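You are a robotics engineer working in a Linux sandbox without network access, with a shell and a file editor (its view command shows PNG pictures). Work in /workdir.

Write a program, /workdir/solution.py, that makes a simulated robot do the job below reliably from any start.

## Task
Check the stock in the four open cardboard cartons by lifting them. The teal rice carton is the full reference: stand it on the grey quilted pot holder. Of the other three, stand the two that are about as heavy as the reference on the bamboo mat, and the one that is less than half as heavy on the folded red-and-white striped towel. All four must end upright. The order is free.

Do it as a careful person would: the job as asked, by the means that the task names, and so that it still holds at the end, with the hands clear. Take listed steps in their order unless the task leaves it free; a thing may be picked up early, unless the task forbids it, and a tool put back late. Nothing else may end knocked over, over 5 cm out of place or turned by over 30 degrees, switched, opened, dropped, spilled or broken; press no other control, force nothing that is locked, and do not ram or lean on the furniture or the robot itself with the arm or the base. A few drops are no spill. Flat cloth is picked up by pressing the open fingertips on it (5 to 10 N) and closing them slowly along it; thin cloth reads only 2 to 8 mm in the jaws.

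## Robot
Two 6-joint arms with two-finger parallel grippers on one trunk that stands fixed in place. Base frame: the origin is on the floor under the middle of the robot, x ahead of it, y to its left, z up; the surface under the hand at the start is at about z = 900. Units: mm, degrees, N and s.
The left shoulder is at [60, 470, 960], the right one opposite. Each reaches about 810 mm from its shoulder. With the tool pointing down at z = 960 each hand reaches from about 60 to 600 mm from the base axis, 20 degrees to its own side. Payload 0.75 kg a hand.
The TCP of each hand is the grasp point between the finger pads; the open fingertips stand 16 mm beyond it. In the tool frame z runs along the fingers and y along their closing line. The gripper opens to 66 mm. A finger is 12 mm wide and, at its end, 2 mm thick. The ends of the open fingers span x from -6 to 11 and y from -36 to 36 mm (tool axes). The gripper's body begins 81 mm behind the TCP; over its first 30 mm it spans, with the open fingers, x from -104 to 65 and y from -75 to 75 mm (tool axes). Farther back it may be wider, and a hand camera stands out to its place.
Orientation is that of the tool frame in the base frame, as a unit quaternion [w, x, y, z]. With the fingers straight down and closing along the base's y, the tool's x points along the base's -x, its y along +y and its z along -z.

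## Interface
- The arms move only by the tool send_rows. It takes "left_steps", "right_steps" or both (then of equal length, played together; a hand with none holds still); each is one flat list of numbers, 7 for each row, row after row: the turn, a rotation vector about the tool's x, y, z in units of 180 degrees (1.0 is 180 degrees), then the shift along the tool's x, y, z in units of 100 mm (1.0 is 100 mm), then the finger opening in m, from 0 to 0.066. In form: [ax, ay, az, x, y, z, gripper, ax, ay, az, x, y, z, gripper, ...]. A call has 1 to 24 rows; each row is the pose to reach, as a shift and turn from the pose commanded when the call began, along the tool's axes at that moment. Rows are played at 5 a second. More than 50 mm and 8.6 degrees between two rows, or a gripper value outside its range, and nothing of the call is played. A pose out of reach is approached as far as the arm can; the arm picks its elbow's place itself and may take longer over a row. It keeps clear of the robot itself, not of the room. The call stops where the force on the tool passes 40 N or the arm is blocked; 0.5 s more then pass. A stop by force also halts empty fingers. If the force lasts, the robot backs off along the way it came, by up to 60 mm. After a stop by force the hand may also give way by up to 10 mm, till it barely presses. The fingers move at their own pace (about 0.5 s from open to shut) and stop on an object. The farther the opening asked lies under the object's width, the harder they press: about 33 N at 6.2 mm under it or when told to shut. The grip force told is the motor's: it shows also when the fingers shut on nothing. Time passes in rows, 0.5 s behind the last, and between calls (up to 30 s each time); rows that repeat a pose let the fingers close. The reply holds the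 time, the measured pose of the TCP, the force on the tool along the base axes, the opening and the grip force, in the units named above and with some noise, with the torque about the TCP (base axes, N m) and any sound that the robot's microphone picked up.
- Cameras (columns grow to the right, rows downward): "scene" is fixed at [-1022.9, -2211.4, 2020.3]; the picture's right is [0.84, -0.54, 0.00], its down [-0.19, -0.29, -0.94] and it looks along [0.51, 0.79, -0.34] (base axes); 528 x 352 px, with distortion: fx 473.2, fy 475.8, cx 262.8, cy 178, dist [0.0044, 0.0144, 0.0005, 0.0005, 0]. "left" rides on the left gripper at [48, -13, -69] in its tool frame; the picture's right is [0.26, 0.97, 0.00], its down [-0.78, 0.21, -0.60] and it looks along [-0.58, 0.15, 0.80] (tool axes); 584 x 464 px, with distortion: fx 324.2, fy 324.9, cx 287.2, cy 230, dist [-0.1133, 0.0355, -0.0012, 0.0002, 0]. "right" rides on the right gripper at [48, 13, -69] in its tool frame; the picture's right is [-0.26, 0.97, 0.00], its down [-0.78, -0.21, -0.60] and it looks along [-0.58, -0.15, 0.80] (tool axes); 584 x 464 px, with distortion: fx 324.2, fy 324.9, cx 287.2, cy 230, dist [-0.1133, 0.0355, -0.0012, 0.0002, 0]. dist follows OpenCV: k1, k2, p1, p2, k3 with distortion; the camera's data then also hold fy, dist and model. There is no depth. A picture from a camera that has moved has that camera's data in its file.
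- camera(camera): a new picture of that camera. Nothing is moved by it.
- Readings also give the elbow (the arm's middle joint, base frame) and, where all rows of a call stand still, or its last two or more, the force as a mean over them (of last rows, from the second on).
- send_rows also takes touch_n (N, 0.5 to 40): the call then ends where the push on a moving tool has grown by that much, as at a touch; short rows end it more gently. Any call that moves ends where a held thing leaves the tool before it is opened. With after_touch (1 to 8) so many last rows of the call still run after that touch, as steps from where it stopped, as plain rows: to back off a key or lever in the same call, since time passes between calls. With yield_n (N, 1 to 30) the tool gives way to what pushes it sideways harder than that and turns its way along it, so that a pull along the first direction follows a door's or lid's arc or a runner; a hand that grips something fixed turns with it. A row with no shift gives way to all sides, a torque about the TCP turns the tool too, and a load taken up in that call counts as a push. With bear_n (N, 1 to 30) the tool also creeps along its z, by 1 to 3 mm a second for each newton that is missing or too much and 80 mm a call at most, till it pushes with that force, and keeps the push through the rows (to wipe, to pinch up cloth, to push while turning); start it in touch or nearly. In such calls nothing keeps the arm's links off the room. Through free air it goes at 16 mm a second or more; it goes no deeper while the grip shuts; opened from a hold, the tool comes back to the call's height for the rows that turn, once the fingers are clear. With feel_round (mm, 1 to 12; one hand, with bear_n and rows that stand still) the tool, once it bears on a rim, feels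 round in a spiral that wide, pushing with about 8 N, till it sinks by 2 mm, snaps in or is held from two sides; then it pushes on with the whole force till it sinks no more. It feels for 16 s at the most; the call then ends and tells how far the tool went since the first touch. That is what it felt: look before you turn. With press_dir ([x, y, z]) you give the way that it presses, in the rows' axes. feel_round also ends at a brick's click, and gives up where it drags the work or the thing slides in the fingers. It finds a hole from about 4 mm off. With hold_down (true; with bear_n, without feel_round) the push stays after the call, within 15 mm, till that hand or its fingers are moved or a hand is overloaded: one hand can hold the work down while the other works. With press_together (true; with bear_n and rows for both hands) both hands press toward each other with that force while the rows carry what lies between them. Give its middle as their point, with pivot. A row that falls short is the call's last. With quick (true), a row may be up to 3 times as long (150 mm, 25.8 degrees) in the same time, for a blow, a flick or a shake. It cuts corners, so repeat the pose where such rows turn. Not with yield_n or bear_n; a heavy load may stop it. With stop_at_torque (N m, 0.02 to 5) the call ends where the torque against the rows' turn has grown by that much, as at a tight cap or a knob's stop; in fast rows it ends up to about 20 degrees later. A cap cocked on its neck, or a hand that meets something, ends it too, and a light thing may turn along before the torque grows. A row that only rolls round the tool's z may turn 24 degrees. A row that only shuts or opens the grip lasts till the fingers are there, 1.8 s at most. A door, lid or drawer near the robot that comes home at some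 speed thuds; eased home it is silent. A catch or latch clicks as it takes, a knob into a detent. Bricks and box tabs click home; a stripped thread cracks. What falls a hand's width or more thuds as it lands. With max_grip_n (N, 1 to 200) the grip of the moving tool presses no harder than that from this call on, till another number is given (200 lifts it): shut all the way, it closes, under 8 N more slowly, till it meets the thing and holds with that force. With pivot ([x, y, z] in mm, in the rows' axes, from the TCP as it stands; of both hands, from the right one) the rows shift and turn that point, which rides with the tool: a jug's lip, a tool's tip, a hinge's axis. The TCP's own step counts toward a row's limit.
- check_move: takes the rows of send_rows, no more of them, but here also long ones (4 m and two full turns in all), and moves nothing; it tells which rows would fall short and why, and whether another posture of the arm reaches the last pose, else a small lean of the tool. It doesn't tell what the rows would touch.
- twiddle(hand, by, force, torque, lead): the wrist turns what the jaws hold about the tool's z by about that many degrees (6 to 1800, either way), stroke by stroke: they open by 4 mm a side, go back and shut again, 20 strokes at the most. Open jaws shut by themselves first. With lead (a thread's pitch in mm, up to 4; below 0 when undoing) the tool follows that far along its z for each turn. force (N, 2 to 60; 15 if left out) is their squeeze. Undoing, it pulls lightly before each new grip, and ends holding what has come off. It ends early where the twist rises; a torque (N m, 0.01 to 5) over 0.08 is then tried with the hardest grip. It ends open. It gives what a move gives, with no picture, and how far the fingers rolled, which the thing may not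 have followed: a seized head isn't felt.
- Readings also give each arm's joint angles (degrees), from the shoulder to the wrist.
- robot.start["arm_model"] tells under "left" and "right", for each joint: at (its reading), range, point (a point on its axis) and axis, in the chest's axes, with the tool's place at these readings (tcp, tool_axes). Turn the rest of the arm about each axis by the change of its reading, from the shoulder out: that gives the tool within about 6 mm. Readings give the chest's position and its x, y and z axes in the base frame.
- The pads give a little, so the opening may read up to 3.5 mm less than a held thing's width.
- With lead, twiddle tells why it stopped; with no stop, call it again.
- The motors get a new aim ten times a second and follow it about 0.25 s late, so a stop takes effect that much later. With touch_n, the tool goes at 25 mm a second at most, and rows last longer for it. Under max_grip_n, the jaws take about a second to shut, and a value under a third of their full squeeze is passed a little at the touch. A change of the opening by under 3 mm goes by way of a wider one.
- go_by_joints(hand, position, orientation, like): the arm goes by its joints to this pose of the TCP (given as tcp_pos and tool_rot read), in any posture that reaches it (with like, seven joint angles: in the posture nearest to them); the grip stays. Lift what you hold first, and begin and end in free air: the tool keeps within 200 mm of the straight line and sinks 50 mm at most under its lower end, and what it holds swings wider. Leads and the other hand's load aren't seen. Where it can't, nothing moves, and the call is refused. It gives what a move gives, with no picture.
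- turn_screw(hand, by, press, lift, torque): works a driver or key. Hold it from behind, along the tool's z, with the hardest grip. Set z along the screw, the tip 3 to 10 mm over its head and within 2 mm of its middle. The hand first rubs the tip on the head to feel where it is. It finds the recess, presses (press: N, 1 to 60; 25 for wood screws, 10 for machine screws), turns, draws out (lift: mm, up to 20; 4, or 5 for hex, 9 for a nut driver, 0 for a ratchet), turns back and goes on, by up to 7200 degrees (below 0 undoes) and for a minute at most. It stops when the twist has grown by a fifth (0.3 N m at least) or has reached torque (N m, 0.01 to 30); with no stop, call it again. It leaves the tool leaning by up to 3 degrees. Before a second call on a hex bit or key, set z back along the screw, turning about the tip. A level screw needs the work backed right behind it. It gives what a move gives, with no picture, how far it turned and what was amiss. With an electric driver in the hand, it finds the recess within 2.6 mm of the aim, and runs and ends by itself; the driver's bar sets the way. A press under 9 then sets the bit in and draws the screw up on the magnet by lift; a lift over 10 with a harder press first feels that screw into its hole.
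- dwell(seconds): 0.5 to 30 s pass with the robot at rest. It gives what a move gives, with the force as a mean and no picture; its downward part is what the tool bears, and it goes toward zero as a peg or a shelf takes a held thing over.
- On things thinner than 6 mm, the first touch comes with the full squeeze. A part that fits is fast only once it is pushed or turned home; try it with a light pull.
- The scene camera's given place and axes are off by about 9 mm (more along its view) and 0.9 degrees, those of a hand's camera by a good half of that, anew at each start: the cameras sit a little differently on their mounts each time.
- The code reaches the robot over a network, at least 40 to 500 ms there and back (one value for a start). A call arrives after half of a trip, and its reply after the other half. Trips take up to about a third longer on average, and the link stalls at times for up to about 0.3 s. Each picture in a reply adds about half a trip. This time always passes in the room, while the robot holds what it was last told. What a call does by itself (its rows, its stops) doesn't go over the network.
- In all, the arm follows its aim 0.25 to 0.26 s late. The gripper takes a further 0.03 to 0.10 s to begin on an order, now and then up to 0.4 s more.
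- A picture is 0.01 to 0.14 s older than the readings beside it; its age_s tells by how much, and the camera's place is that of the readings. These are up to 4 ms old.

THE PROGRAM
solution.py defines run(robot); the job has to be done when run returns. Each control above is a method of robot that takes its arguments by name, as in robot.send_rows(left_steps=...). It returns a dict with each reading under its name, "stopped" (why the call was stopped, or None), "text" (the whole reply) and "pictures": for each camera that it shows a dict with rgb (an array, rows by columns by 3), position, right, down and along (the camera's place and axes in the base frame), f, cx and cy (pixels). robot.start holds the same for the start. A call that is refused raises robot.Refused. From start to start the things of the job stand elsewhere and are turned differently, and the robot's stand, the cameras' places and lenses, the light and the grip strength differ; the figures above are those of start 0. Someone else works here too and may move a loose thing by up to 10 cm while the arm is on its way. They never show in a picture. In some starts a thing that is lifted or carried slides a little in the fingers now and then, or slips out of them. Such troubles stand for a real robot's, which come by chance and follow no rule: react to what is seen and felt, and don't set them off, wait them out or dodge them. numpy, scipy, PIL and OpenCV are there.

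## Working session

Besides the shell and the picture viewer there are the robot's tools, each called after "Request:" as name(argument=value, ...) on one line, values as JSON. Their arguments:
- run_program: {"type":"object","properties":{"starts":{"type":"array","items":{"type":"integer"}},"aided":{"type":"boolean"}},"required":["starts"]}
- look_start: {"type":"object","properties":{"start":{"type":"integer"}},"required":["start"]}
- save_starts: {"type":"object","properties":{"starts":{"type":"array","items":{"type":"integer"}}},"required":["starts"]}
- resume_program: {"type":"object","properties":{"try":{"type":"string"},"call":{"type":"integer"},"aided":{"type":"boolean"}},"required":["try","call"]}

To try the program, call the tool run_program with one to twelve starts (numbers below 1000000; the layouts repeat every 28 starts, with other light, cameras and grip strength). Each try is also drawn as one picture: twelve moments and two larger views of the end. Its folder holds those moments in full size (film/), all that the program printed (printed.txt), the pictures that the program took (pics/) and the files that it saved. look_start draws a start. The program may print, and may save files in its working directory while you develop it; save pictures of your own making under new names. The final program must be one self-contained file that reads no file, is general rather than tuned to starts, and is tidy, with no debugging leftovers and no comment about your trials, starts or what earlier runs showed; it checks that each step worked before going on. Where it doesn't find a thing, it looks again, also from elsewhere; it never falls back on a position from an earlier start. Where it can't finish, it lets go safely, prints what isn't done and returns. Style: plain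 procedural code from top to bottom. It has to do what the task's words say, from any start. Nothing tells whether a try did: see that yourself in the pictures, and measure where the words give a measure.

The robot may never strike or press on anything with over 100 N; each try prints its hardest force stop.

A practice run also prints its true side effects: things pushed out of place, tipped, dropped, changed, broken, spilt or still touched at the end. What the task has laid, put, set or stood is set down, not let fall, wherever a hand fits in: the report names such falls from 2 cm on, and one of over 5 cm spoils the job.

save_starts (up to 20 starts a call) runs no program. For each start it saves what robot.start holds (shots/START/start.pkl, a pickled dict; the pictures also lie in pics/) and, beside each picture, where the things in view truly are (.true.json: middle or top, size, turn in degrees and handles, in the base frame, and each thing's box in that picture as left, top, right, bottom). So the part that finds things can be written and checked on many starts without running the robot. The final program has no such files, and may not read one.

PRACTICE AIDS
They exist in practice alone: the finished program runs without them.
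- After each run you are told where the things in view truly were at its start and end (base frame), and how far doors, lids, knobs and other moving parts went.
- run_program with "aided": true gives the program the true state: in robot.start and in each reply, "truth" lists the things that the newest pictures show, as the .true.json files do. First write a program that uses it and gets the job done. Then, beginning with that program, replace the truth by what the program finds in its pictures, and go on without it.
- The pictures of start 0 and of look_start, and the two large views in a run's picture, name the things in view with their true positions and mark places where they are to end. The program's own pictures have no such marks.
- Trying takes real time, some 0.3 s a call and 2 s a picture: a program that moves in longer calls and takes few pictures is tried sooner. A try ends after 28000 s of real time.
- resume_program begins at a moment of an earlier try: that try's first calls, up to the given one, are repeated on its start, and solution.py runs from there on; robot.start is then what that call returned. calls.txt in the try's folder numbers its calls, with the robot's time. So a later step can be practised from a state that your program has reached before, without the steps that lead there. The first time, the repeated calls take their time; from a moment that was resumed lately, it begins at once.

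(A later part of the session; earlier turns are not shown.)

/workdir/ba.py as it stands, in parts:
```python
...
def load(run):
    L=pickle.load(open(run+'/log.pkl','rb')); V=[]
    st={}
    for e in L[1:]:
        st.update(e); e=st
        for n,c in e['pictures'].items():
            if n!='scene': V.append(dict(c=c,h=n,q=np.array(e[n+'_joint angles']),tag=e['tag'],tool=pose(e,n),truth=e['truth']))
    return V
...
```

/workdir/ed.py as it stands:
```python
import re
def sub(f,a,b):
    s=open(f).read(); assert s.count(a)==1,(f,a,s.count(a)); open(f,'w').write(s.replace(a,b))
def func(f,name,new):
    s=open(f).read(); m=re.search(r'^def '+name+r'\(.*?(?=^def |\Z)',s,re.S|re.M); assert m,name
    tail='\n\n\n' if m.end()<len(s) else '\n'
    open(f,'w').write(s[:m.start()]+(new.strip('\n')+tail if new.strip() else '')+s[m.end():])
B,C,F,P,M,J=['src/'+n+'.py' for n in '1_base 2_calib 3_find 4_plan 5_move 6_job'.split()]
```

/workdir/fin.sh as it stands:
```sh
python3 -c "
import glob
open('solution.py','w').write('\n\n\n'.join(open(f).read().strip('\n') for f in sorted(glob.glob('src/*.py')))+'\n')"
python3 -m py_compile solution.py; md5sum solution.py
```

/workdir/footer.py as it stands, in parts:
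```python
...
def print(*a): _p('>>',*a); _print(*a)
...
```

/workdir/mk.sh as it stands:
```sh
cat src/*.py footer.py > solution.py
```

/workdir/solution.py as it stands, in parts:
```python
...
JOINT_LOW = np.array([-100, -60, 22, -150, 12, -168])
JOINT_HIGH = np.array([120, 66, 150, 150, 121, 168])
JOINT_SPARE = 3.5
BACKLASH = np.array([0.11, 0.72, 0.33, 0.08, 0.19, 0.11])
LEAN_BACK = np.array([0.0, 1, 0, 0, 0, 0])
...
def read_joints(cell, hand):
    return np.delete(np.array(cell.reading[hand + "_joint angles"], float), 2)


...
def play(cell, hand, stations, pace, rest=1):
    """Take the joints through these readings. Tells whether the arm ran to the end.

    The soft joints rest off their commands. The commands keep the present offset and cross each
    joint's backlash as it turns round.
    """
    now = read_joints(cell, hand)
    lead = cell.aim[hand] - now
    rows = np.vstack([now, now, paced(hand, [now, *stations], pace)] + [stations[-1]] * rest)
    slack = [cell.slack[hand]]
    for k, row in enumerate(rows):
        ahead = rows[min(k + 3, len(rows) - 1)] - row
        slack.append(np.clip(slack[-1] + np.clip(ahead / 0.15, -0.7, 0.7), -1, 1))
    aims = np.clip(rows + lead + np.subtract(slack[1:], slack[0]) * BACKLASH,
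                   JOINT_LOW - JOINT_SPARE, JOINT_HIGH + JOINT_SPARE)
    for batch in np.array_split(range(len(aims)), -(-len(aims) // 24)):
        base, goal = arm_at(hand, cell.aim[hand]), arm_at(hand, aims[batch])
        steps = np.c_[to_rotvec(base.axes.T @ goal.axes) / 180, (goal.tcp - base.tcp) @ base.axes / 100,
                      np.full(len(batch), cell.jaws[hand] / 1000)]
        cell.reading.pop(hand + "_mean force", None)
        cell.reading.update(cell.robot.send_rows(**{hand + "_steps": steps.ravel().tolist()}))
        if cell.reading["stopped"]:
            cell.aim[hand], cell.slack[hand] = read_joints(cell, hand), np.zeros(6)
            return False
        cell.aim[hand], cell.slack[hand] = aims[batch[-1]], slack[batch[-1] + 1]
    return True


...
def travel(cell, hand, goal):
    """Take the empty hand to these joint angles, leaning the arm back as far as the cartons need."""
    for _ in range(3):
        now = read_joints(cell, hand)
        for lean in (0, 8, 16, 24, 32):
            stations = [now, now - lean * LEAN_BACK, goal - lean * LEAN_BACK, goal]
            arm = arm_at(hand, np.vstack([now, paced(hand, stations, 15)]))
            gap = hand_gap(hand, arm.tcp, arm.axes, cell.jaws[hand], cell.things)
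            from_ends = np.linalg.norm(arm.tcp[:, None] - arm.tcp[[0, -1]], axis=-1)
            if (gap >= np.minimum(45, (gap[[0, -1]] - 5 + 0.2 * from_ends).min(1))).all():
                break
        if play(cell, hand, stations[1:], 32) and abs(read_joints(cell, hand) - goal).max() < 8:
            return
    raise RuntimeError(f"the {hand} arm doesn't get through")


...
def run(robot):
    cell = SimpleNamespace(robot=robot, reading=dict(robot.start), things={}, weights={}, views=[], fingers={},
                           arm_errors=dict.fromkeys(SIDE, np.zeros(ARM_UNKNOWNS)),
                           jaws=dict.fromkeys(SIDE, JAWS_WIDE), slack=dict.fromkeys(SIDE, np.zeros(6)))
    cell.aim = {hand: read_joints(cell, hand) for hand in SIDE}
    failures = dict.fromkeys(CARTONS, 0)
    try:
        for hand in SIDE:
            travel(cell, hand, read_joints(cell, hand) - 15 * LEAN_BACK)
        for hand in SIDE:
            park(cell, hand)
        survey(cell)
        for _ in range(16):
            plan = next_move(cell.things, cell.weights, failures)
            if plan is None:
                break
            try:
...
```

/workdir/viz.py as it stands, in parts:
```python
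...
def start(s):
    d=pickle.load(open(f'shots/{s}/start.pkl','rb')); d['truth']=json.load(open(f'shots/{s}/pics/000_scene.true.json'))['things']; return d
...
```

```bash
cd /workdir && sh fin.sh; python3 - <<'EOF'
import pickle,glob,numpy as np
L=pickle.load(open('runs/027_start300/log.pkl','rb'))
for e in L[:5]: print(e['left_tcp_pos'],e['left_joint angles'],e['left_contact_force'],e['stopped'])
print(L[0]['right_tcp_pos'],L[0]['right_joint angles'],L[0]['arm_model']['left'].keys() if isinstance(L[0]['arm_model']['left'],dict) else '')
R=[]
for f in glob.glob('shots/*/start.pkl'):
    e=pickle.load(open(f,'rb'))
    for h in('left','right'): R.append((e[h+'_joint angles'][3],f.split('/')[1],h,e[h+'_joint angles'],e[h+'_tcp_pos']))
for r in sorted(R)[:10]: print(r)
print(np.percentile([r[0] for r in R],[0,5,10,25,50,75,100]))
EOF
```

```text
7a1248da860182653872d3b053b315fa  solution.py
[288.4, 31.2, 1106.5] [62.4, 44.0, 0.0, 11.0, 0.1, 125.7, 62.4] [0.1, -0.9, 0.0] None
[266.7, 73.6, 1194.2] [62.5, 27.9, 0.0, 21.6, 0.0, 123.0, 62.4] [8.3, -14.2, 9.7] None
[267.0, 71.7, 1192.6] [62.4, 28.6, 0.0, 20.7, 0.3, 123.3, 62.4] [-0.2, 0.3, 6.2] None
[269.1, 69.8, 1187.7] [62.3, 29.4, 0.0, 20.3, 0.3, 123.5, 62.5] [-3.7, 4.2, -1.5] None
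[294.0, -197.8, 1132.5] [49.3, 2.1, 0.0, 73.4, 0.0, 105.0, 49.2] dict_keys(['at', 'range', 'point', 'axis', 'slides', 'tcp', 'tool_axes'])
(13.4, '31', 'left', [62.4, 42.9, 0.0, 13.4, 0.0, 124.6, 62.3], [289.2, 31.8, 1105.9])
(36.1, '3', 'left', [61.7, 30.6, 0.0, 36.1, -0.1, 114.2, 61.6], [286.2, 50.2, 1107.0])
(38.6, '23', 'right', [61.5, 29.1, 0.0, 38.6, 0.2, 113.1, 61.5], [285.0, -54.1, 1107.6])
(39.3, '14', 'right', [61.5, 28.7, 0.0, 39.3, 0.0, 112.8, 61.4], [285.0, -55.3, 1106.8])
(42.0, '25', 'left', [61.3, 27.2, 0.0, 42.0, 0.0, 111.6, 61.3], [284.5, 59.8, 1106.6])
(43.9, '29', 'left', [61.2, 25.9, 0.0, 43.9, 0.0, 110.9, 61.0], [283.5, 63.8, 1107.6])
(44.5, '20', 'left', [60.6, 22.6, 0.0, 44.5, 0.1, 113.6, 60.5], [278.1, 83.0, 1131.0])
(44.6, '35', 'left', [60.6, 22.9, 0.0, 44.6, 0.0, 113.4, 60.5], [278.8, 81.6, 1128.7])
(44.9, '39', 'left', [61.2, 25.4, 0.0, 44.9, 0.0, 110.5, 61.1], [283.1, 65.3, 1107.1])
(46.2, '15', 'left', [60.5, 21.7, 0.0, 46.2, 0.0, 112.8, 60.4], [277.6, 85.6, 1129.9])
[13.4   41.055 44.69  56.425 66.95  76.2   90.9  ]
```

```bash
cd /workdir && python3 - <<'EOF'
from ed import *
sub(J,"travel(cell, hand, read_joints(cell, hand) - 15 * LEAN_BACK)","travel(cell, hand, np.clip(read_joints(cell, hand) - 20 * LEAN_BACK, JOINT_LOW, JOINT_HIGH))")
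sub(M,'''    aims = np.clip(rows + lead + np.subtract(slack[1:], slack[0]) * BACKLASH,
                   JOINT_LOW - JOINT_SPARE, JOINT_HIGH + JOINT_SPARE)
''','''    aims = np.clip(rows + lead + np.subtract(slack[1:], slack[0]) * BACKLASH,
                   np.minimum(JOINT_LOW - JOINT_SPARE, now), np.maximum(JOINT_HIGH + JOINT_SPARE, now))
''')
sub(M,'''as far as the cartons need."""
    for _ in range(3):''','''as far as the cartons need."""
    for _ in range(5):''')
EOF
sh mk.sh; cat >> solution.py <<'EOF'
def survey(*a): return None
def unfinished(*a): return []
EOF
```

```text
(no output)
```

Request:
run_program(starts=[300,31,106,3], aided=true)

```text
start 300: the program ran to its end; ended at 15 s after 6 calls; force stops 0; side effects: none; picture: runs/028_start300/film.png
truly, at the start (base frame, mm): fragrant rice box middle [315.0, 110.0, 985.0], turned 4.0 degrees; pot holder middle [353.0, 332.0, 906.0], turned -47.0 degrees; tea box middle [332.0, -286.0, 939.0], turned -169.0 degrees; folded tea towel middle [487.0, -476.0, 908.0], turned 180.0 degrees; pasta box middle [294.0, -9.0, 995.0], turned 1.0 degrees; bamboo mat middle [580.0, -67.0, 902.0], turned -90.0 degrees; dishwasher tablet box middle [341.0, -185.0, 987.0], turned 176.0 degrees
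truly, at the end (base frame, mm): fragrant rice box middle [315.0, 110.0, 985.0], turned 4.0 degrees; pot holder middle [353.0, 332.0, 906.0], turned -47.0 degrees; tea box middle [332.0, -286.0, 939.0], turned -169.0 degrees; folded tea towel middle [487.0, -476.0, 908.0], turned 180.0 degrees; pasta box middle [294.0, -9.0, 995.0], turned 1.0 degrees; bamboo mat middle [580.0, -67.0, 902.0], turned -90.0 degrees; dishwasher tablet box middle [341.0, -185.0, 987.0], turned 176.0 degrees

start 31: the program ran to its end; ended at 15 s after 6 calls; force stops 0; side effects: none; picture: runs/028_start31/film.png
truly, at the start (base frame, mm): fragrant rice box middle [397.0, 49.0, 985.0], turned -2.0 degrees; pot holder middle [493.0, 274.0, 906.0], turned 146.0 degrees; tea box middle [387.0, -326.0, 939.0], turned 180.0 degrees; folded tea towel middle [601.0, -430.0, 908.0], turned 115.0 degrees; pasta box middle [381.0, -56.0, 995.0], turned 98.0 degrees; bamboo mat middle [662.0, -100.0, 902.0], turned -90.0 degrees; dishwasher tablet box middle [327.0, -180.0, 987.0], turned -178.0 degrees
truly, at the end (base frame, mm): fragrant rice box middle [397.0, 49.0, 985.0], turned -2.0 degrees; pot holder middle [493.0, 274.0, 906.0], turned 146.0 degrees; tea box middle [387.0, -326.0, 939.0], turned 180.0 degrees; folded tea towel middle [601.0, -430.0, 908.0], turned 115.0 degrees; pasta box middle [381.0, -56.0, 995.0], turned 98.0 degrees; bamboo mat middle [662.0, -100.0, 902.0], turned -90.0 degrees; dishwasher tablet box middle [327.0, -180.0, 987.0], turned -178.0 degrees

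start 106: the program ran to its end; ended at 17 s after 6 calls; force stops 0; side effects: none; picture: runs/028_start106/film.png
truly, at the start (base frame, mm): fragrant rice box middle [330.0, 338.0, 985.0], turned 0.0 degrees; pot holder middle [469.0, 512.0, 906.0], turned 177.0 degrees; tea box middle [346.0, -59.0, 939.0], turned 67.0 degrees; folded tea towel middle [428.0, -300.0, 908.0], turned 103.0 degrees; pasta box middle [315.0, 221.0, 995.0], turned 49.0 degrees; bamboo mat middle [585.0, 100.0, 902.0], turned 98.0 degrees; dishwasher tablet box middle [330.0, 108.0, 987.0], turned 0.0 degrees
truly, at the end (base frame, mm): fragrant rice box middle [330.0, 338.0, 985.0], turned 0.0 degrees; pot holder middle [469.0, 512.0, 906.0], turned 177.0 degrees; tea box middle [346.0, -59.0, 939.0], turned 67.0 degrees; folded tea towel middle [428.0, -300.0, 908.0], turned 103.0 degrees; pasta box middle [315.0, 221.0, 995.0], turned 49.0 degrees; bamboo mat middle [585.0, 100.0, 902.0], turned 98.0 degrees; dishwasher tablet box middle [330.0, 108.0, 987.0], turned 0.0 degrees

start 3: the program ran to its end; ended at 17 s after 6 calls; force stops 0; side effects: none; picture: runs/028_start3/film.png
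truly, at the start (base frame, mm): fragrant rice box middle [397.0, 49.0, 985.0], turned -2.0 degrees; pot holder middle [493.0, 274.0, 906.0], turned 146.0 degrees; tea box middle [387.0, -326.0, 939.0], turned 180.0 degrees; folded tea towel middle [601.0, -430.0, 908.0], turned 115.0 degrees; pasta box middle [381.0, -56.0, 995.0], turned 98.0 degrees; bamboo mat middle [662.0, -100.0, 902.0], turned -90.0 degrees; dishwasher tablet box middle [327.0, -180.0, 987.0], turned -178.0 degrees
truly, at the end (base frame, mm): fragrant rice box middle [397.0, 49.0, 985.0], turned -2.0 degrees; pot holder middle [493.0, 274.0, 906.0], turned 146.0 degrees; tea box middle [387.0, -326.0, 939.0], turned 180.0 degrees; folded tea towel middle [601.0, -430.0, 908.0], turned 115.0 degrees; pasta box middle [381.0, -56.0, 995.0], turned 98.0 degrees; bamboo mat middle [662.0, -100.0, 902.0], turned -90.0 degrees; dishwasher tablet box middle [327.0, -180.0, 987.0], turned -178.0 degrees
```

```bash
cd /workdir && sh fin.sh; python3 - <<'EOF'
import pickle,glob,numpy as np
for s,h in((300,'left'),(31,'left'),(106,'right'),(3,'left')):
    L=pickle.load(open(f'runs/028_start{s}/log.pkl','rb')); print(s)
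    for e in L[:4]: print('  ',e[h+'_tcp_pos'],e[h+'_joint angles'],e[h+'_contact_force'],(e['stopped'] or '')[:60])
EOF
```

```text
71af22dac0e66e96f13371a9ba48c911  solution.py
300
   [288.4, 31.2, 1106.5] [62.4, 44.0, 0.0, 11.0, 0.1, 125.7, 62.4] [0.1, -0.9, 0.0] 
   [262.4, 82.0, 1220.1] [62.4, 24.1, 0.0, 22.7, 0.1, 121.0, 62.4] [9.1, -17.3, 15.4] 
   [262.5, 81.7, 1219.4] [62.4, 22.9, 0.0, 25.1, 0.0, 119.4, 62.4] [10.1, -17.0, 16.4] 
   [297.5, 410.1, 1262.8] [-10.4, -16.0, 0.0, 71.5, 35.7, 119.0, 46.7] [9.8, 0.8, 11.0] 
31
   [289.2, 31.8, 1105.9] [62.4, 42.9, 0.0, 13.4, 0.0, 124.6, 62.3] [1.8, -2.8, 2.3] 
   [259.3, 85.5, 1228.7] [62.6, 21.7, 0.0, 25.0, -0.1, 119.3, 62.5] [10.4, -19.3, 18.7] 
   [259.2, 85.6, 1228.7] [62.6, 21.7, 0.0, 25.1, -0.1, 119.2, 62.5] [8.3, -16.6, 16.0] 
   [295.9, 411.6, 1262.4] [-10.8, -16.1, 0.0, 71.7, 35.7, 119.3, 46.5] [11.2, 0.8, 13.0] 
106
   [286.5, -46.5, 1107.2] [61.8, 32.1, 0.0, 33.3, 0.1, 115.3, 61.7] [0.1, -0.7, 0.2] 
   [286.4, -46.2, 1106.7] [61.8, 32.1, 0.0, 33.4, 0.2, 115.2, 61.7] [6.0, 11.7, 9.9] 
   [249.2, -116.7, 1261.9] [61.8, 12.2, 0.0, 33.4, 0.1, 115.4, 61.6] [8.6, 16.7, 18.2] 
   [249.2, -117.1, 1262.4] [61.8, 12.1, 0.0, 33.5, 0.1, 115.4, 61.6] [7.2, 13.9, 14.2] 
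3
   [286.2, 50.2, 1107.0] [61.7, 30.6, 0.0, 36.1, -0.1, 114.2, 61.6] [-1.8, 2.0, -1.7] 
   [246.5, 119.6, 1261.5] [62.0, 10.7, 0.0, 35.8, 0.0, 114.5, 61.8] [3.9, -7.8, 1.9] 
   [246.6, 119.9, 1262.1] [61.9, 10.6, 0.0, 35.8, 0.1, 114.5, 61.8] [5.8, -12.6, 11.0] 
   [297.3, 410.7, 1252.7] [-10.8, -17.1, 0.0, 74.9, 35.5, 117.4, 46.1] [10.8, -1.1, 11.3] 
```

```bash
cd /workdir; md5sum solution.py
```

```text
71af22dac0e66e96f13371a9ba48c911  solution.py
```

Request:
run_program(starts=[423,424,425,426,427,428,429,430,431,432,433,436])

```text
start 423: the program ran to its end; ended at 775 s after 332 calls; force stops 0; side effects: none; picture: runs/029_start423/film.png
truly, at the start (base frame, mm): fragrant rice box middle [397.0, 49.0, 985.0], turned -2.0 degrees; pot holder middle [493.0, 274.0, 906.0], turned 146.0 degrees; tea box middle [387.0, -326.0, 939.0], turned 180.0 degrees; folded tea towel middle [601.0, -430.0, 908.0], turned 115.0 degrees; pasta box middle [381.0, -56.0, 995.0], turned 98.0 degrees; bamboo mat middle [662.0, -100.0, 902.0], turned -90.0 degrees; dishwasher tablet box middle [327.0, -180.0, 987.0], turned -178.0 degrees
truly, at the end (base frame, mm): fragrant rice box middle [489.0, 281.0, 995.0], turned 10.0 degrees; pot holder middle [489.0, 273.0, 906.0], turned 145.0 degrees; tea box middle [594.0, -430.0, 956.0], turned -155.0 degrees; folded tea towel middle [600.0, -430.0, 908.0], turned 115.0 degrees; pasta box middle [617.0, -62.0, 1000.0], turned 44.0 degrees; bamboo mat middle [662.0, -100.0, 902.0], turned -90.0 degrees; dishwasher tablet box middle [621.0, -250.0, 992.0], turned 179.0 degrees
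The rice carton weighs 5.5 N.
The tea carton weighs 2.5 N.
The tablets carton needs another go: it slid down in the fingers.
The tablets carton weighs 6.2 N.
The pasta carton weighs 5.7 N.

start 424: the simulator could not run this start; take another

start 425: the program ran to its end; ended at 587 s after 286 calls; force stops 0; side effects: none; picture: runs/029_start425/film.png
truly, at the start (base frame, mm): fragrant rice box middle [348.0, 122.0, 985.0], turned 170.0 degrees; pot holder middle [351.0, 438.0, 906.0], turned 170.0 degrees; tea box middle [340.0, -174.0, 939.0], turned 177.0 degrees; folded tea towel middle [474.0, -455.0, 908.0], turned -178.0 degrees; pasta box middle [337.0, 31.0, 995.0], turned -174.0 degrees; bamboo mat middle [580.0, -21.0, 902.0], turned -90.0 degrees; dishwasher tablet box middle [330.0, -71.0, 987.0], turned 0.0 degrees
truly, at the end (base frame, mm): fragrant rice box middle [355.0, 452.0, 995.0], turned 172.0 degrees; pot holder middle [350.0, 437.0, 906.0], turned 170.0 degrees; tea box middle [470.0, -450.0, 956.0], turned -178.0 degrees; folded tea towel middle [474.0, -455.0, 908.0], turned -178.0 degrees; pasta box middle [518.0, 144.0, 1000.0], turned 179.0 degrees; bamboo mat middle [580.0, -21.0, 902.0], turned -90.0 degrees; dishwasher tablet box middle [549.0, -148.0, 992.0], turned 0.0 degrees
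The rice carton weighs 5.4 N.
The tea carton weighs 1.5 N.
The tablets carton weighs 6.4 N.
The pasta carton weighs 5.7 N.

start 426: the program ran to its end; ended at 848 s after 364 calls; force stops 0; side effects: none; picture: runs/029_start426/film.png
truly, at the start (base frame, mm): fragrant rice box middle [466.0, 165.0, 985.0], turned -176.0 degrees; pot holder middle [555.0, 352.0, 906.0], turned 65.0 degrees; tea box middle [441.0, -250.0, 939.0], turned -156.0 degrees; folded tea towel middle [530.0, -428.0, 908.0], turned -90.0 degrees; pasta box middle [420.0, 15.0, 995.0], turned -174.0 degrees; bamboo mat middle [680.0, -87.0, 902.0], turned -90.0 degrees; dishwasher tablet box middle [444.0, -116.0, 987.0], turned -174.0 degrees
truly, at the end (base frame, mm): fragrant rice box middle [564.0, 349.0, 995.0], turned 155.0 degrees; pot holder middle [555.0, 352.0, 906.0], turned 65.0 degrees; tea box middle [527.0, -423.0, 956.0], turned -90.0 degrees; folded tea towel middle [530.0, -428.0, 908.0], turned -90.0 degrees; pasta box middle [628.0, 35.0, 1000.0], turned 135.0 degrees; bamboo mat middle [680.0, -87.0, 902.0], turned -90.0 degrees; dishwasher tablet box middle [638.0, -233.0, 992.0], turned 178.0 degrees
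The rice carton weighs 5.8 N.
The tea carton weighs 1.8 N.
The tablets carton needs another go: it slipped out of the fingers.
The tablets carton weighs 6.5 N.
The pasta carton weighs 6.1 N.

start 427: the program ran to its end; ended at 565 s after 287 calls; force stops 0; side effects: none; picture: runs/029_start427/film.png
truly, at the start (base frame, mm): fragrant rice box middle [397.0, 101.0, 985.0], turned 130.0 degrees; pot holder middle [486.0, 336.0, 906.0], turned -143.0 degrees; tea box middle [401.0, -235.0, 939.0], turned -1.0 degrees; folded tea towel middle [367.0, -416.0, 908.0], turned -174.0 degrees; pasta box middle [380.0, -16.0, 995.0], turned 0.0 degrees; bamboo mat middle [630.0, -86.0, 902.0], turned -90.0 degrees; dishwasher tablet box middle [347.0, -107.0, 987.0], turned 12.0 degrees
truly, at the end (base frame, mm): fragrant rice box middle [479.0, 343.0, 995.0], turned 127.0 degrees; pot holder middle [487.0, 335.0, 906.0], turned -143.0 degrees; tea box middle [363.0, -415.0, 956.0], turned 7.0 degrees; folded tea towel middle [367.0, -416.0, 908.0], turned -174.0 degrees; pasta box middle [600.0, -54.0, 1000.0], turned 15.0 degrees; bamboo mat middle [630.0, -86.0, 902.0], turned -90.0 degrees; dishwasher tablet box middle [597.0, -218.0, 992.0], turned -1.0 degrees
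The rice carton weighs 5.7 N.
The tea carton weighs 1.6 N.
The tablets carton weighs 6.3 N.
The pasta carton weighs 6.2 N.

start 428: the program ran to its end; ended at 980 s after 418 calls; force stops 0; side effects: none; picture: runs/029_start428/film.png
truly, at the start (base frame, mm): fragrant rice box middle [380.0, 227.0, 985.0], turned 0.0 degrees; pot holder middle [489.0, 491.0, 906.0], turned 42.0 degrees; tea box middle [391.0, -136.0, 939.0], turned -171.0 degrees; folded tea towel middle [442.0, -308.0, 908.0], turned -8.0 degrees; pasta box middle [409.0, 106.0, 995.0], turned 10.0 degrees; bamboo mat middle [630.0, 47.0, 902.0], turned -90.0 degrees; dishwasher tablet box middle [394.0, 1.0, 987.0], turned 172.0 degrees
truly, at the end (base frame, mm): fragrant rice box middle [491.0, 479.0, 995.0], turned -5.0 degrees; pot holder middle [490.0, 491.0, 906.0], turned 42.0 degrees; tea box middle [437.0, -307.0, 956.0], turned -98.0 degrees; folded tea towel middle [442.0, -308.0, 908.0], turned -8.0 degrees; pasta box middle [574.0, 194.0, 1000.0], turned 0.0 degrees; bamboo mat middle [630.0, 47.0, 902.0], turned -90.0 degrees; dishwasher tablet box middle [580.0, -118.0, 992.0], turned -180.0 degrees
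The rice carton needs another go: it slipped out of the fingers.
The rice carton weighs 5.8 N.
The tea carton needs another go: it slid down in the fingers.
The tea carton needs another go: it slipped out of the fingers.
The tea carton weighs 1.6 N.
The tablets carton weighs 6.6 N.
The pasta carton weighs 5.4 N.

start 429: the simulator could not run this start; take another

start 430: the program ran to its end; ended at 592 s after 291 calls; force stops 0; side effects: none; picture: runs/029_start430/film.png
truly, at the start (base frame, mm): fragrant rice box middle [404.0, 251.0, 985.0], turned -2.0 degrees; pot holder middle [431.0, 492.0, 906.0], turned -175.0 degrees; tea box middle [411.0, -80.0, 939.0], turned 0.0 degrees; folded tea towel middle [514.0, -255.0, 908.0], turned -126.0 degrees; pasta box middle [382.0, 155.0, 995.0], turned -14.0 degrees; bamboo mat middle [684.0, 136.0, 902.0], turned 92.0 degrees; dishwasher tablet box middle [392.0, 36.0, 987.0], turned 21.0 degrees
truly, at the end (base frame, mm): fragrant rice box middle [421.0, 503.0, 995.0], turned 7.0 degrees; pot holder middle [431.0, 492.0, 906.0], turned -175.0 degrees; tea box middle [511.0, -254.0, 956.0], turned -36.0 degrees; folded tea towel middle [514.0, -255.0, 908.0], turned -126.0 degrees; pasta box middle [638.0, 136.0, 1000.0], turned -43.0 degrees; bamboo mat middle [684.0, 136.0, 902.0], turned 92.0 degrees; dishwasher tablet box middle [631.0, 284.0, 992.0], turned 3.0 degrees
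The rice carton weighs 5.8 N.
The tea carton weighs 1.6 N.
The pasta carton weighs 6.0 N.
The tablets carton weighs 6.7 N.

start 431: the program ran to its end; ended at 596 s after 281 calls; force stops 0; side effects: none; picture: runs/029_start431/film.png
truly, at the start (base frame, mm): fragrant rice box middle [322.0, 49.0, 985.0], turned 171.0 degrees; pot holder middle [353.0, 318.0, 906.0], turned -169.0 degrees; tea box middle [392.0, -280.0, 939.0], turned 0.0 degrees; folded tea towel middle [338.0, -430.0, 908.0], turned 103.0 degrees; pasta box middle [338.0, -53.0, 995.0], turned -177.0 degrees; bamboo mat middle [656.0, -113.0, 902.0], turned 94.0 degrees; dishwasher tablet box middle [363.0, -191.0, 987.0], turned -178.0 degrees
truly, at the end (base frame, mm): fragrant rice box middle [352.0, 329.0, 995.0], turned -169.0 degrees; pot holder middle [353.0, 318.0, 906.0], turned -169.0 degrees; tea box middle [336.0, -427.0, 956.0], turned 14.0 degrees; folded tea towel middle [338.0, -430.0, 908.0], turned 103.0 degrees; pasta box middle [623.0, -83.0, 1000.0], turned -161.0 degrees; bamboo mat middle [656.0, -113.0, 902.0], turned 94.0 degrees; dishwasher tablet box middle [634.0, -250.0, 992.0], turned -177.0 degrees
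The rice carton weighs 5.7 N.
The tablets carton weighs 6.4 N.
The tea carton weighs 1.5 N.
The pasta carton weighs 5.9 N.

start 432: the program ran to its end; ended at 692 s after 284 calls; force stops 0; side effects: none; picture: runs/029_start432/film.png
truly, at the start (base frame, mm): fragrant rice box middle [380.0, 176.0, 985.0], turned 0.0 degrees; pot holder middle [401.0, 358.0, 906.0], turned -6.0 degrees; tea box middle [365.0, -257.0, 939.0], turned 3.0 degrees; folded tea towel middle [557.0, -391.0, 908.0], turned -16.0 degrees; pasta box middle [348.0, 79.0, 995.0], turned 166.0 degrees; bamboo mat middle [630.0, -4.0, 902.0], turned -90.0 degrees; dishwasher tablet box middle [365.0, -31.0, 987.0], turned -8.0 degrees
truly, at the end (base frame, mm): fragrant rice box middle [399.0, 338.0, 995.0], turned -5.0 degrees; pot holder middle [402.0, 357.0, 906.0], turned -6.0 degrees; tea box middle [550.0, -390.0, 956.0], turned -16.0 degrees; folded tea towel middle [557.0, -391.0, 908.0], turned -16.0 degrees; pasta box middle [605.0, 117.0, 1000.0], turned 166.0 degrees; bamboo mat middle [630.0, -4.0, 902.0], turned -90.0 degrees; dishwasher tablet box middle [581.0, -158.0, 992.0], turned -1.0 degrees
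The rice carton weighs 5.6 N.
The tea carton weighs 1.6 N.
The tablets carton weighs 6.6 N.
The pasta carton weighs 5.7 N.

start 433: the program ran to its end; ended at 725 s after 361 calls; force stops 0; side effects: none; picture: runs/029_start433/film.png
truly, at the start (base frame, mm): fragrant rice box middle [380.0, 182.0, 985.0], turned 0.0 degrees; pot holder middle [412.0, 399.0, 906.0], turned 158.0 degrees; tea box middle [380.0, -178.0, 939.0], turned 0.0 degrees; folded tea towel middle [456.0, -453.0, 908.0], turned 25.0 degrees; pasta box middle [358.0, 59.0, 995.0], turned 153.0 degrees; bamboo mat middle [630.0, 2.0, 902.0], turned -90.0 degrees; dishwasher tablet box middle [400.0, -68.0, 987.0], turned -4.0 degrees
truly, at the end (base frame, mm): fragrant rice box middle [412.0, 414.0, 995.0], turned -23.0 degrees; pot holder middle [412.0, 399.0, 906.0], turned 158.0 degrees; tea box middle [456.0, -444.0, 956.0], turned -65.0 degrees; folded tea towel middle [456.0, -453.0, 908.0], turned 25.0 degrees; pasta box middle [591.0, 110.0, 1000.0], turned 134.0 degrees; bamboo mat middle [630.0, 2.0, 902.0], turned -90.0 degrees; dishwasher tablet box middle [587.0, -141.0, 992.0], turned 0.0 degrees
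The rice carton weighs 5.5 N.
The tea carton needs another go: it isn't where it was.
The tea carton needs another go: it slid down in the fingers.
The tea carton weighs 1.8 N.
The tablets carton weighs 6.5 N.
The pasta carton weighs 5.7 N.

start 436: the simulator could not run this start; take another
```

Request:
run_program(starts=[518,519,520,521,522,523,524,525,526,527,530,536])

```text
start 518: the program ran to its end; ended at 1133 s after 449 calls; force stops 0; side effects: none; picture: runs/030_start518/film.png
truly, at the start (base frame, mm): fragrant rice box middle [342.0, 230.0, 985.0], turned 0.0 degrees; pot holder middle [477.0, 392.0, 906.0], turned 65.0 degrees; tea box middle [342.0, -130.0, 939.0], turned 0.0 degrees; folded tea towel middle [477.0, -300.0, 908.0], turned -107.0 degrees; pasta box middle [367.0, 144.0, 995.0], turned 5.0 degrees; bamboo mat middle [594.0, 31.0, 902.0], turned -90.0 degrees; dishwasher tablet box middle [348.0, -6.0, 987.0], turned -138.0 degrees
truly, at the end (base frame, mm): fragrant rice box middle [473.0, 401.0, 996.0], turned -11.0 degrees; pot holder middle [477.0, 392.0, 906.0], turned 65.0 degrees; tea box middle [473.0, -300.0, 956.0], turned -106.0 degrees; folded tea towel middle [477.0, -300.0, 908.0], turned -107.0 degrees; pasta box middle [537.0, 153.0, 1000.0], turned -46.0 degrees; bamboo mat middle [594.0, 31.0, 902.0], turned -90.0 degrees; dishwasher tablet box middle [552.0, -117.0, 992.0], turned 179.0 degrees
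The tea carton needs another go: it isn't where it was.
The tea carton needs another go: it isn't where it was.
The pasta carton weighs 5.7 N.
The tea carton needs another go: it isn't where it was.
The rice carton weighs 5.8 N.
The tablets carton weighs 6.6 N.
The tea carton weighs 1.9 N.

start 519: the program ran to its end; ended at 732 s after 332 calls; force stops 0; side effects: none; picture: runs/030_start519/film.png
truly, at the start (base frame, mm): fragrant rice box middle [380.0, 113.0, 985.0], turned 0.0 degrees; pot holder middle [526.0, 337.0, 906.0], turned -45.0 degrees; tea box middle [380.0, -247.0, 939.0], turned 0.0 degrees; folded tea towel middle [434.0, -448.0, 908.0], turned 67.0 degrees; pasta box middle [371.0, 17.0, 995.0], turned -164.0 degrees; bamboo mat middle [630.0, -67.0, 902.0], turned -90.0 degrees; dishwasher tablet box middle [372.0, -106.0, 987.0], turned 158.0 degrees
truly, at the end (base frame, mm): fragrant rice box middle [508.0, 330.0, 995.0], turned 1.0 degrees; pot holder middle [529.0, 335.0, 906.0], turned -45.0 degrees; tea box middle [432.0, -450.0, 956.0], turned -23.0 degrees; folded tea towel middle [434.0, -448.0, 908.0], turned 67.0 degrees; pasta box middle [598.0, -49.0, 1000.0], turned -165.0 degrees; bamboo mat middle [630.0, -67.0, 902.0], turned -90.0 degrees; dishwasher tablet box middle [588.0, -215.0, 992.0], turned 179.0 degrees
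The rice carton weighs 5.7 N.
The tea carton weighs 1.6 N.
The tablets carton weighs 6.5 N.
The pasta carton needs another go: it slipped out of the fingers.
The pasta carton weighs 5.6 N.

start 520: the simulator could not run this start; take another

start 521: the program ran to its end; ended at 558 s after 285 calls; force stops 0; side effects: none; picture: runs/030_start521/film.png
truly, at the start (base frame, mm): fragrant rice box middle [330.0, 154.0, 985.0], turned 0.0 degrees; pot holder middle [405.0, 424.0, 906.0], turned 57.0 degrees; tea box middle [330.0, -206.0, 939.0], turned 0.0 degrees; folded tea towel middle [402.0, -391.0, 908.0], turned 86.0 degrees; pasta box middle [342.0, 60.0, 995.0], turned -151.0 degrees; bamboo mat middle [580.0, -26.0, 902.0], turned -90.0 degrees; dishwasher tablet box middle [342.0, -97.0, 987.0], turned -166.0 degrees
truly, at the end (base frame, mm): fragrant rice box middle [411.0, 414.0, 995.0], turned 12.0 degrees; pot holder middle [405.0, 424.0, 906.0], turned 57.0 degrees; tea box middle [399.0, -389.0, 956.0], turned -3.0 degrees; folded tea towel middle [403.0, -391.0, 908.0], turned 87.0 degrees; pasta box middle [518.0, 140.0, 1000.0], turned 179.0 degrees; bamboo mat middle [580.0, -26.0, 902.0], turned -90.0 degrees; dishwasher tablet box middle [561.0, -160.0, 992.0], turned 179.0 degrees
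The rice carton weighs 5.4 N.
The tablets carton weighs 6.4 N.
The tea carton weighs 1.8 N.
The pasta carton weighs 5.8 N.

start 522: the program ran to its end; ended at 591 s after 285 calls; force stops 0; side effects: none; picture: runs/030_start522/film.png
truly, at the start (base frame, mm): fragrant rice box middle [380.0, 309.0, 985.0], turned 0.0 degrees; pot holder middle [390.0, 532.0, 906.0], turned -53.0 degrees; tea box middle [394.0, -85.0, 939.0], turned -58.0 degrees; folded tea towel middle [503.0, -332.0, 908.0], turned 149.0 degrees; pasta box middle [347.0, 208.0, 995.0], turned -147.0 degrees; bamboo mat middle [630.0, 129.0, 902.0], turned -90.0 degrees; dishwasher tablet box middle [380.0, 79.0, 987.0], turned 0.0 degrees
truly, at the end (base frame, mm): fragrant rice box middle [376.0, 528.0, 995.0], turned -8.0 degrees; pot holder middle [393.0, 531.0, 906.0], turned -53.0 degrees; tea box middle [500.0, -327.0, 956.0], turned -30.0 degrees; folded tea towel middle [503.0, -331.0, 908.0], turned 149.0 degrees; pasta box middle [588.0, 282.0, 1000.0], turned 179.0 degrees; bamboo mat middle [630.0, 129.0, 902.0], turned -90.0 degrees; dishwasher tablet box middle [583.0, 137.0, 992.0], turned -61.0 degrees
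The rice carton weighs 5.6 N.
The tea carton weighs 1.5 N.
The tablets carton weighs 6.8 N.
The pasta carton weighs 5.9 N.

start 523: the program ran to its end; ended at 569 s after 279 calls; force stops 0; side effects: none; picture: runs/030_start523/film.png
truly, at the start (base frame, mm): fragrant rice box middle [418.0, 125.0, 985.0], turned -139.0 degrees; pot holder middle [547.0, 392.0, 906.0], turned 135.0 degrees; tea box middle [372.0, -224.0, 939.0], turned -5.0 degrees; folded tea towel middle [374.0, -394.0, 908.0], turned 17.0 degrees; pasta box middle [380.0, 29.0, 995.0], turned 0.0 degrees; bamboo mat middle [630.0, -41.0, 902.0], turned -90.0 degrees; dishwasher tablet box middle [362.0, -97.0, 987.0], turned -25.0 degrees
truly, at the end (base frame, mm): fragrant rice box middle [546.0, 405.0, 996.0], turned -136.0 degrees; pot holder middle [547.0, 392.0, 906.0], turned 135.0 degrees; tea box middle [376.0, -386.0, 956.0], turned 16.0 degrees; folded tea towel middle [376.0, -394.0, 908.0], turned 17.0 degrees; pasta box middle [582.0, 70.0, 1000.0], turned -46.0 degrees; bamboo mat middle [630.0, -41.0, 902.0], turned -90.0 degrees; dishwasher tablet box middle [584.0, -180.0, 992.0], turned -1.0 degrees
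The rice carton weighs 5.5 N.
The tea carton weighs 1.7 N.
The tablets carton weighs 6.4 N.
The pasta carton weighs 5.8 N.

start 524: the program ran to its end; ended at 591 s after 279 calls; force stops 0; side effects: none; picture: runs/030_start524/film.png
truly, at the start (base frame, mm): fragrant rice box middle [315.0, 110.0, 985.0], turned 4.0 degrees; pot holder middle [353.0, 332.0, 906.0], turned -47.0 degrees; tea box middle [332.0, -286.0, 939.0], turned -169.0 degrees; folded tea towel middle [487.0, -476.0, 908.0], turned 180.0 degrees; pasta box middle [294.0, -9.0, 995.0], turned 1.0 degrees; bamboo mat middle [580.0, -67.0, 902.0], turned -90.0 degrees; dishwasher tablet box middle [341.0, -185.0, 987.0], turned 176.0 degrees
truly, at the end (base frame, mm): fragrant rice box middle [341.0, 322.0, 995.0], turned -1.0 degrees; pot holder middle [355.0, 331.0, 906.0], turned -47.0 degrees; tea box middle [480.0, -470.0, 956.0], turned -180.0 degrees; folded tea towel middle [488.0, -476.0, 908.0], turned 180.0 degrees; pasta box middle [523.0, -226.0, 1000.0], turned 0.0 degrees; bamboo mat middle [580.0, -67.0, 902.0], turned -90.0 degrees; dishwasher tablet box middle [523.0, -80.0, 992.0], turned -104.0 degrees
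truly, parts that move: diverter lever turns from 0 (shut) to 90 (open) degrees: 0 at the start, 0 to 0 on the way, 0 at the end
The rice carton weighs 6.0 N.
The tea carton weighs 1.5 N.
The tablets carton weighs 6.6 N.
The pasta carton weighs 5.6 N.

start 525: the program ran to its end; ended at 567 s after 281 calls; force stops 0; side effects: none; picture: runs/030_start525/film.png
truly, at the start (base frame, mm): fragrant rice box middle [401.0, 84.0, 985.0], turned -7.0 degrees; pot holder middle [560.0, 283.0, 906.0], turned 101.0 degrees; tea box middle [314.0, -308.0, 939.0], turned 175.0 degrees; folded tea towel middle [537.0, -444.0, 908.0], turned -5.0 degrees; pasta box middle [376.0, -17.0, 995.0], turned 30.0 degrees; bamboo mat middle [630.0, -100.0, 902.0], turned -90.0 degrees; dishwasher tablet box middle [324.0, -150.0, 987.0], turned 168.0 degrees
truly, at the end (base frame, mm): fragrant rice box middle [566.0, 281.0, 995.0], turned 12.0 degrees; pot holder middle [560.0, 283.0, 906.0], turned 101.0 degrees; tea box middle [530.0, -443.0, 956.0], turned 175.0 degrees; folded tea towel middle [539.0, -444.0, 908.0], turned -5.0 degrees; pasta box middle [596.0, -47.0, 1000.0], turned 29.0 degrees; bamboo mat middle [630.0, -100.0, 902.0], turned -90.0 degrees; dishwasher tablet box middle [600.0, -233.0, 992.0], turned 179.0 degrees
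The rice carton weighs 5.8 N.
The tea carton weighs 1.8 N.
The tablets carton weighs 6.1 N.
The pasta carton weighs 5.8 N.

start 526: the program ran to its end; ended at 558 s after 285 calls; force stops 0; side effects: none; picture: runs/030_start526/film.png
truly, at the start (base frame, mm): fragrant rice box middle [330.0, 338.0, 985.0], turned 0.0 degrees; pot holder middle [469.0, 512.0, 906.0], turned 177.0 degrees; tea box middle [346.0, -59.0, 939.0], turned 67.0 degrees; folded tea towel middle [428.0, -300.0, 908.0], turned 103.0 degrees; pasta box middle [315.0, 221.0, 995.0], turned 49.0 degrees; bamboo mat middle [585.0, 100.0, 902.0], turned 98.0 degrees; dishwasher tablet box middle [330.0, 108.0, 987.0], turned 0.0 degrees; diverter lever middle [530.0, -810.0, 1141.0], turned to 0.0 degrees (shut 0.0, open 90.0)
truly, at the end (base frame, mm): fragrant rice box middle [466.0, 520.0, 995.0], turned -2.0 degrees; pot holder middle [469.0, 512.0, 906.0], turned 177.0 degrees; tea box middle [425.0, -297.0, 956.0], turned 13.0 degrees; folded tea towel middle [429.0, -299.0, 908.0], turned 103.0 degrees; pasta box middle [521.0, 240.0, 1000.0], turned 7.0 degrees; bamboo mat middle [585.0, 100.0, 902.0], turned 98.0 degrees; dishwasher tablet box middle [518.0, 111.0, 992.0], turned -82.0 degrees
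truly, parts that move: diverter lever turns from 0 (shut) to 90 (open) degrees: 0 at the start, 0 to 0 on the way, 0 at the end
The rice carton weighs 6.0 N.
The tea carton weighs 1.9 N.
The tablets carton weighs 6.4 N.
The pasta carton weighs 5.8 N.

start 527: the program ran to its end; ended at 714 s after 337 calls; force stops 0; side effects: none; picture: runs/030_start527/film.png
truly, at the start (base frame, mm): fragrant rice box middle [371.0, 230.0, 985.0], turned -150.0 degrees; pot holder middle [371.0, 476.0, 906.0], turned 93.0 degrees; tea box middle [405.0, -98.0, 939.0], turned -178.0 degrees; folded tea towel middle [425.0, -364.0, 908.0], turned 93.0 degrees; pasta box middle [413.0, 104.0, 995.0], turned -177.0 degrees; bamboo mat middle [630.0, 70.0, 902.0], turned -90.0 degrees; dishwasher tablet box middle [387.0, 7.0, 987.0], turned 170.0 degrees
truly, at the end (base frame, mm): fragrant rice box middle [381.0, 473.0, 995.0], turned -132.0 degrees; pot holder middle [372.0, 476.0, 906.0], turned 93.0 degrees; tea box middle [421.0, -365.0, 956.0], turned -176.0 degrees; folded tea towel middle [426.0, -364.0, 908.0], turned 94.0 degrees; pasta box middle [590.0, 61.0, 1000.0], turned 119.0 degrees; bamboo mat middle [630.0, 70.0, 902.0], turned -90.0 degrees; dishwasher tablet box middle [589.0, 218.0, 992.0], turned 179.0 degrees
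The rice carton weighs 5.7 N.
The tea carton weighs 1.7 N.
The pasta carton weighs 5.7 N.
The tablets carton weighs 6.6 N.

start 530: the program ran to its end; ended at 851 s after 377 calls; force stops 0; side effects: none; picture: runs/030_start530/film.png
truly, at the start (base frame, mm): fragrant rice box middle [451.0, -34.0, 985.0], turned -2.0 degrees; pot holder middle [568.0, 219.0, 906.0], turned -172.0 degrees; tea box middle [382.0, -349.0, 939.0], turned 175.0 degrees; folded tea towel middle [406.0, -540.0, 908.0], turned 35.0 degrees; pasta box middle [382.0, -122.0, 995.0], turned -160.0 degrees; bamboo mat middle [670.0, -200.0, 902.0], turned -90.0 degrees; dishwasher tablet box middle [403.0, -227.0, 987.0], turned 174.0 degrees
truly, at the end (base frame, mm): fragrant rice box middle [559.0, 234.0, 995.0], turned 142.0 degrees; pot holder middle [567.0, 221.0, 906.0], turned -172.0 degrees; tea box middle [408.0, -535.0, 956.0], turned 124.0 degrees; folded tea towel middle [406.0, -540.0, 908.0], turned 35.0 degrees; pasta box middle [640.0, -150.0, 1000.0], turned -151.0 degrees; bamboo mat middle [670.0, -200.0, 902.0], turned -90.0 degrees; dishwasher tablet box middle [641.0, -332.0, 992.0], turned 180.0 degrees
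The tea carton needs another go: it isn't where it was.
The tea carton weighs 1.7 N.
The tablets carton weighs 5.9 N.
The pasta carton weighs 5.5 N.
The rice carton weighs 6.2 N.

start 536: the program ran to its end; ended at 909 s after 423 calls; force stops 0; side effects: none; picture: runs/030_start536/film.png
truly, at the start (base frame, mm): fragrant rice box middle [330.0, 211.0, 985.0], turned 0.0 degrees; pot holder middle [506.0, 397.0, 906.0], turned -34.0 degrees; tea box middle [301.0, -137.0, 939.0], turned -150.0 degrees; folded tea towel middle [416.0, -348.0, 908.0], turned -62.0 degrees; pasta box middle [310.0, 83.0, 995.0], turned 160.0 degrees; bamboo mat middle [580.0, 31.0, 902.0], turned -90.0 degrees; dishwasher tablet box middle [351.0, -15.0, 987.0], turned 1.0 degrees
truly, at the end (base frame, mm): fragrant rice box middle [490.0, 385.0, 995.0], turned 11.0 degrees; pot holder middle [508.0, 397.0, 906.0], turned -34.0 degrees; tea box middle [413.0, -346.0, 956.0], turned -151.0 degrees; folded tea towel middle [416.0, -348.0, 908.0], turned -62.0 degrees; pasta box middle [538.0, 182.0, 1000.0], turned -179.0 degrees; bamboo mat middle [580.0, 31.0, 902.0], turned -90.0 degrees; dishwasher tablet box middle [537.0, -113.0, 992.0], turned 0.0 degrees
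The rice carton needs another go: it slipped out of the fingers.
The rice carton needs another go: it slipped out of the fingers.
The rice carton weighs 5.6 N.
The tea carton weighs 1.6 N.
The pasta carton weighs 5.5 N.
The tablets carton needs another go: it slid down in the fingers.
The tablets carton weighs 6.5 N.
```

```bash
cd /workdir; cp solution.py v/final_030.py; python3 - <<'EOF'
import json,glob
for f in sorted(glob.glob('runs/030_start518/pics/*t.json')):
    d=json.load(open(f)); p=d.get('position')
    if p[2]<1260: print(f[-14:],p,d.get('along'))
print(len(glob.glob('runs/030_start518/pics/*t.json')))
EOF
sh mk.sh; cat >> solution.py <<'EOF'
def unfinished(*a): return []
EOF
```

```text
/000_left.json [212.3, 115.7, 1178.4] [0.5717, 0.1577, -0.8052]
000_right.json [226.2, -82.7, 1176.5] [0.5728, -0.1616, -0.8037]
067_right.json [416.2, -132.7, 1146.3] [-0.5387, 0.1307, -0.8322]
125_right.json [418.4, -135.6, 1147.5] [-0.5338, 0.1361, -0.8346]
/177_left.json [235.1, 126.0, 1233.0] [0.7883, 0.1923, -0.5846]
/183_left.json [271.7, 99.7, 1167.6] [0.8795, 0.2057, -0.4293]
271_right.json [416.4, -133.4, 1147.7] [-0.5343, 0.1311, -0.835]
/299_left.json [237.0, 221.3, 1233.8] [0.69, 0.1333, -0.7113]
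/305_left.json [284.7, 220.5, 1179.4] [0.6449, 0.1169, -0.7553]
364_right.json [234.2, -72.2, 1207.7] [0.7418, 0.3933, -0.5432]
370_right.json [274.8, -86.3, 1137.3] [0.8294, 0.5191, -0.2064]
434_right.json [397.4, -134.0, 1156.4] [-0.462, 0.1427, -0.8753]
440_right.json [394.5, -169.6, 1086.7] [-0.5935, 0.1385, -0.7928]
109
```

Request:
run_program(starts=[518], aided=true)

```text
start 518: the program ran to its end; ended at 117 s after 46 calls; force stops 0; side effects: none; picture: runs/031_start518/film.png
truly, at the start (base frame, mm): fragrant rice box middle [342.0, 230.0, 985.0], turned 0.0 degrees; pot holder middle [477.0, 392.0, 906.0], turned 65.0 degrees; tea box middle [342.0, -130.0, 939.0], turned 0.0 degrees; folded tea towel middle [477.0, -300.0, 908.0], turned -107.0 degrees; pasta box middle [367.0, 144.0, 995.0], turned 5.0 degrees; bamboo mat middle [594.0, 31.0, 902.0], turned -90.0 degrees; dishwasher tablet box middle [348.0, -6.0, 987.0], turned -138.0 degrees
truly, at the end (base frame, mm): fragrant rice box middle [342.0, 230.0, 985.0], turned 0.0 degrees; pot holder middle [477.0, 392.0, 906.0], turned 65.0 degrees; tea box middle [342.0, -130.0, 939.0], turned 0.0 degrees; folded tea towel middle [477.0, -300.0, 908.0], turned -107.0 degrees; pasta box middle [367.0, 144.0, 995.0], turned 5.0 degrees; bamboo mat middle [594.0, 31.0, 902.0], turned -90.0 degrees; dishwasher tablet box middle [348.0, -6.0, 987.0], turned -138.0 degrees
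```

```bash
cd /workdir && sh fin.sh; cat runs/031_start518/dev.txt; python3 - <<'EOF'
import glob,cv2,numpy as np
fs=sorted(glob.glob('runs/031_start518/pics/*t.png'))[2:10]
ims=[cv2.resize(cv2.imread(f),None,fx=.55,fy=.55,interpolation=cv2.INTER_AREA) for f in fs]
cv2.imwrite('v/s518.png',np.vstack([np.hstack(ims[:4]),np.hstack(ims[4:])]))
EOF
```

```text
71af22dac0e66e96f13371a9ba48c911  solution.py
-- survey call 6 t 15.9
   find pasta 8 5 None [362.5 151.9   4.7] err [-4.5  7.9 -0.3] [ 69  93  86 100 100]
   find tablets 8 5 None [342.5  -2.5  42.5] err [-5.5  3.5  0.5] [ 73  96  97 100 100]
   find rice 8 5 None [338.5 235.4   0. ] err [-3.5  5.4  0. ] [ 61  95  80 100 100]
   find tea 8 5 None [ 337.6 -126.7    0.3] err [-4.4  3.3  0.3] [ 73  92  81 100 100]
   find towel 8 5 None [ 467.5 -294.3   73.8] err [-9.5  5.7  0.8] [ 59  99  92 100 100]
   find pot holder 8 5 None [464.6 410.1  79. ] err [-21.   22.1  14. ] [ 13  84  72 100 100]
   find mat 8 5 None [587.4  37.8  90.1] err [-6.6  6.8  0.1] [ 55  51  84 100 100]
   find pasta 16 8 120 [365.2 152.3   4.6] err [-1.8  8.3 -0.4] [ 59  85  88 100 100]
   find tablets 16 8 120 [342.7  -1.4  42.6] err [-5.3  4.6  0.6] [ 77  95  98 100 100]
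   find rice 16 8 120 [340.9 236.8  -0.2] err [-1.1  6.8 -0.2] [ 65  90  77 100 100]
   find tea 16 8 120 [ 338.8 -126.4    0.3] err [-3.2  3.6  0.3] [ 79  90  86 100 100]
   find towel 16 8 120 [ 467.6 -295.8   73.7] err [-9.4  4.2  0.7] [ 48  85  88 100 100]
   find pot holder 16 8 None [467.  410.7  81.5] err [-18.6  22.7  16.5] [ 17  78  67 100 100]
   find mat 16 8 120 [588.2  37.7  89.8] err [-5.8  6.7 -0.2] [ 55  52  82 100 100]
   links [0, 1, 0, 0, 0, 1, 3, 5, 3, 6, 0, 0, 5, 6, 9, 8] cross 13
cpu 38
```

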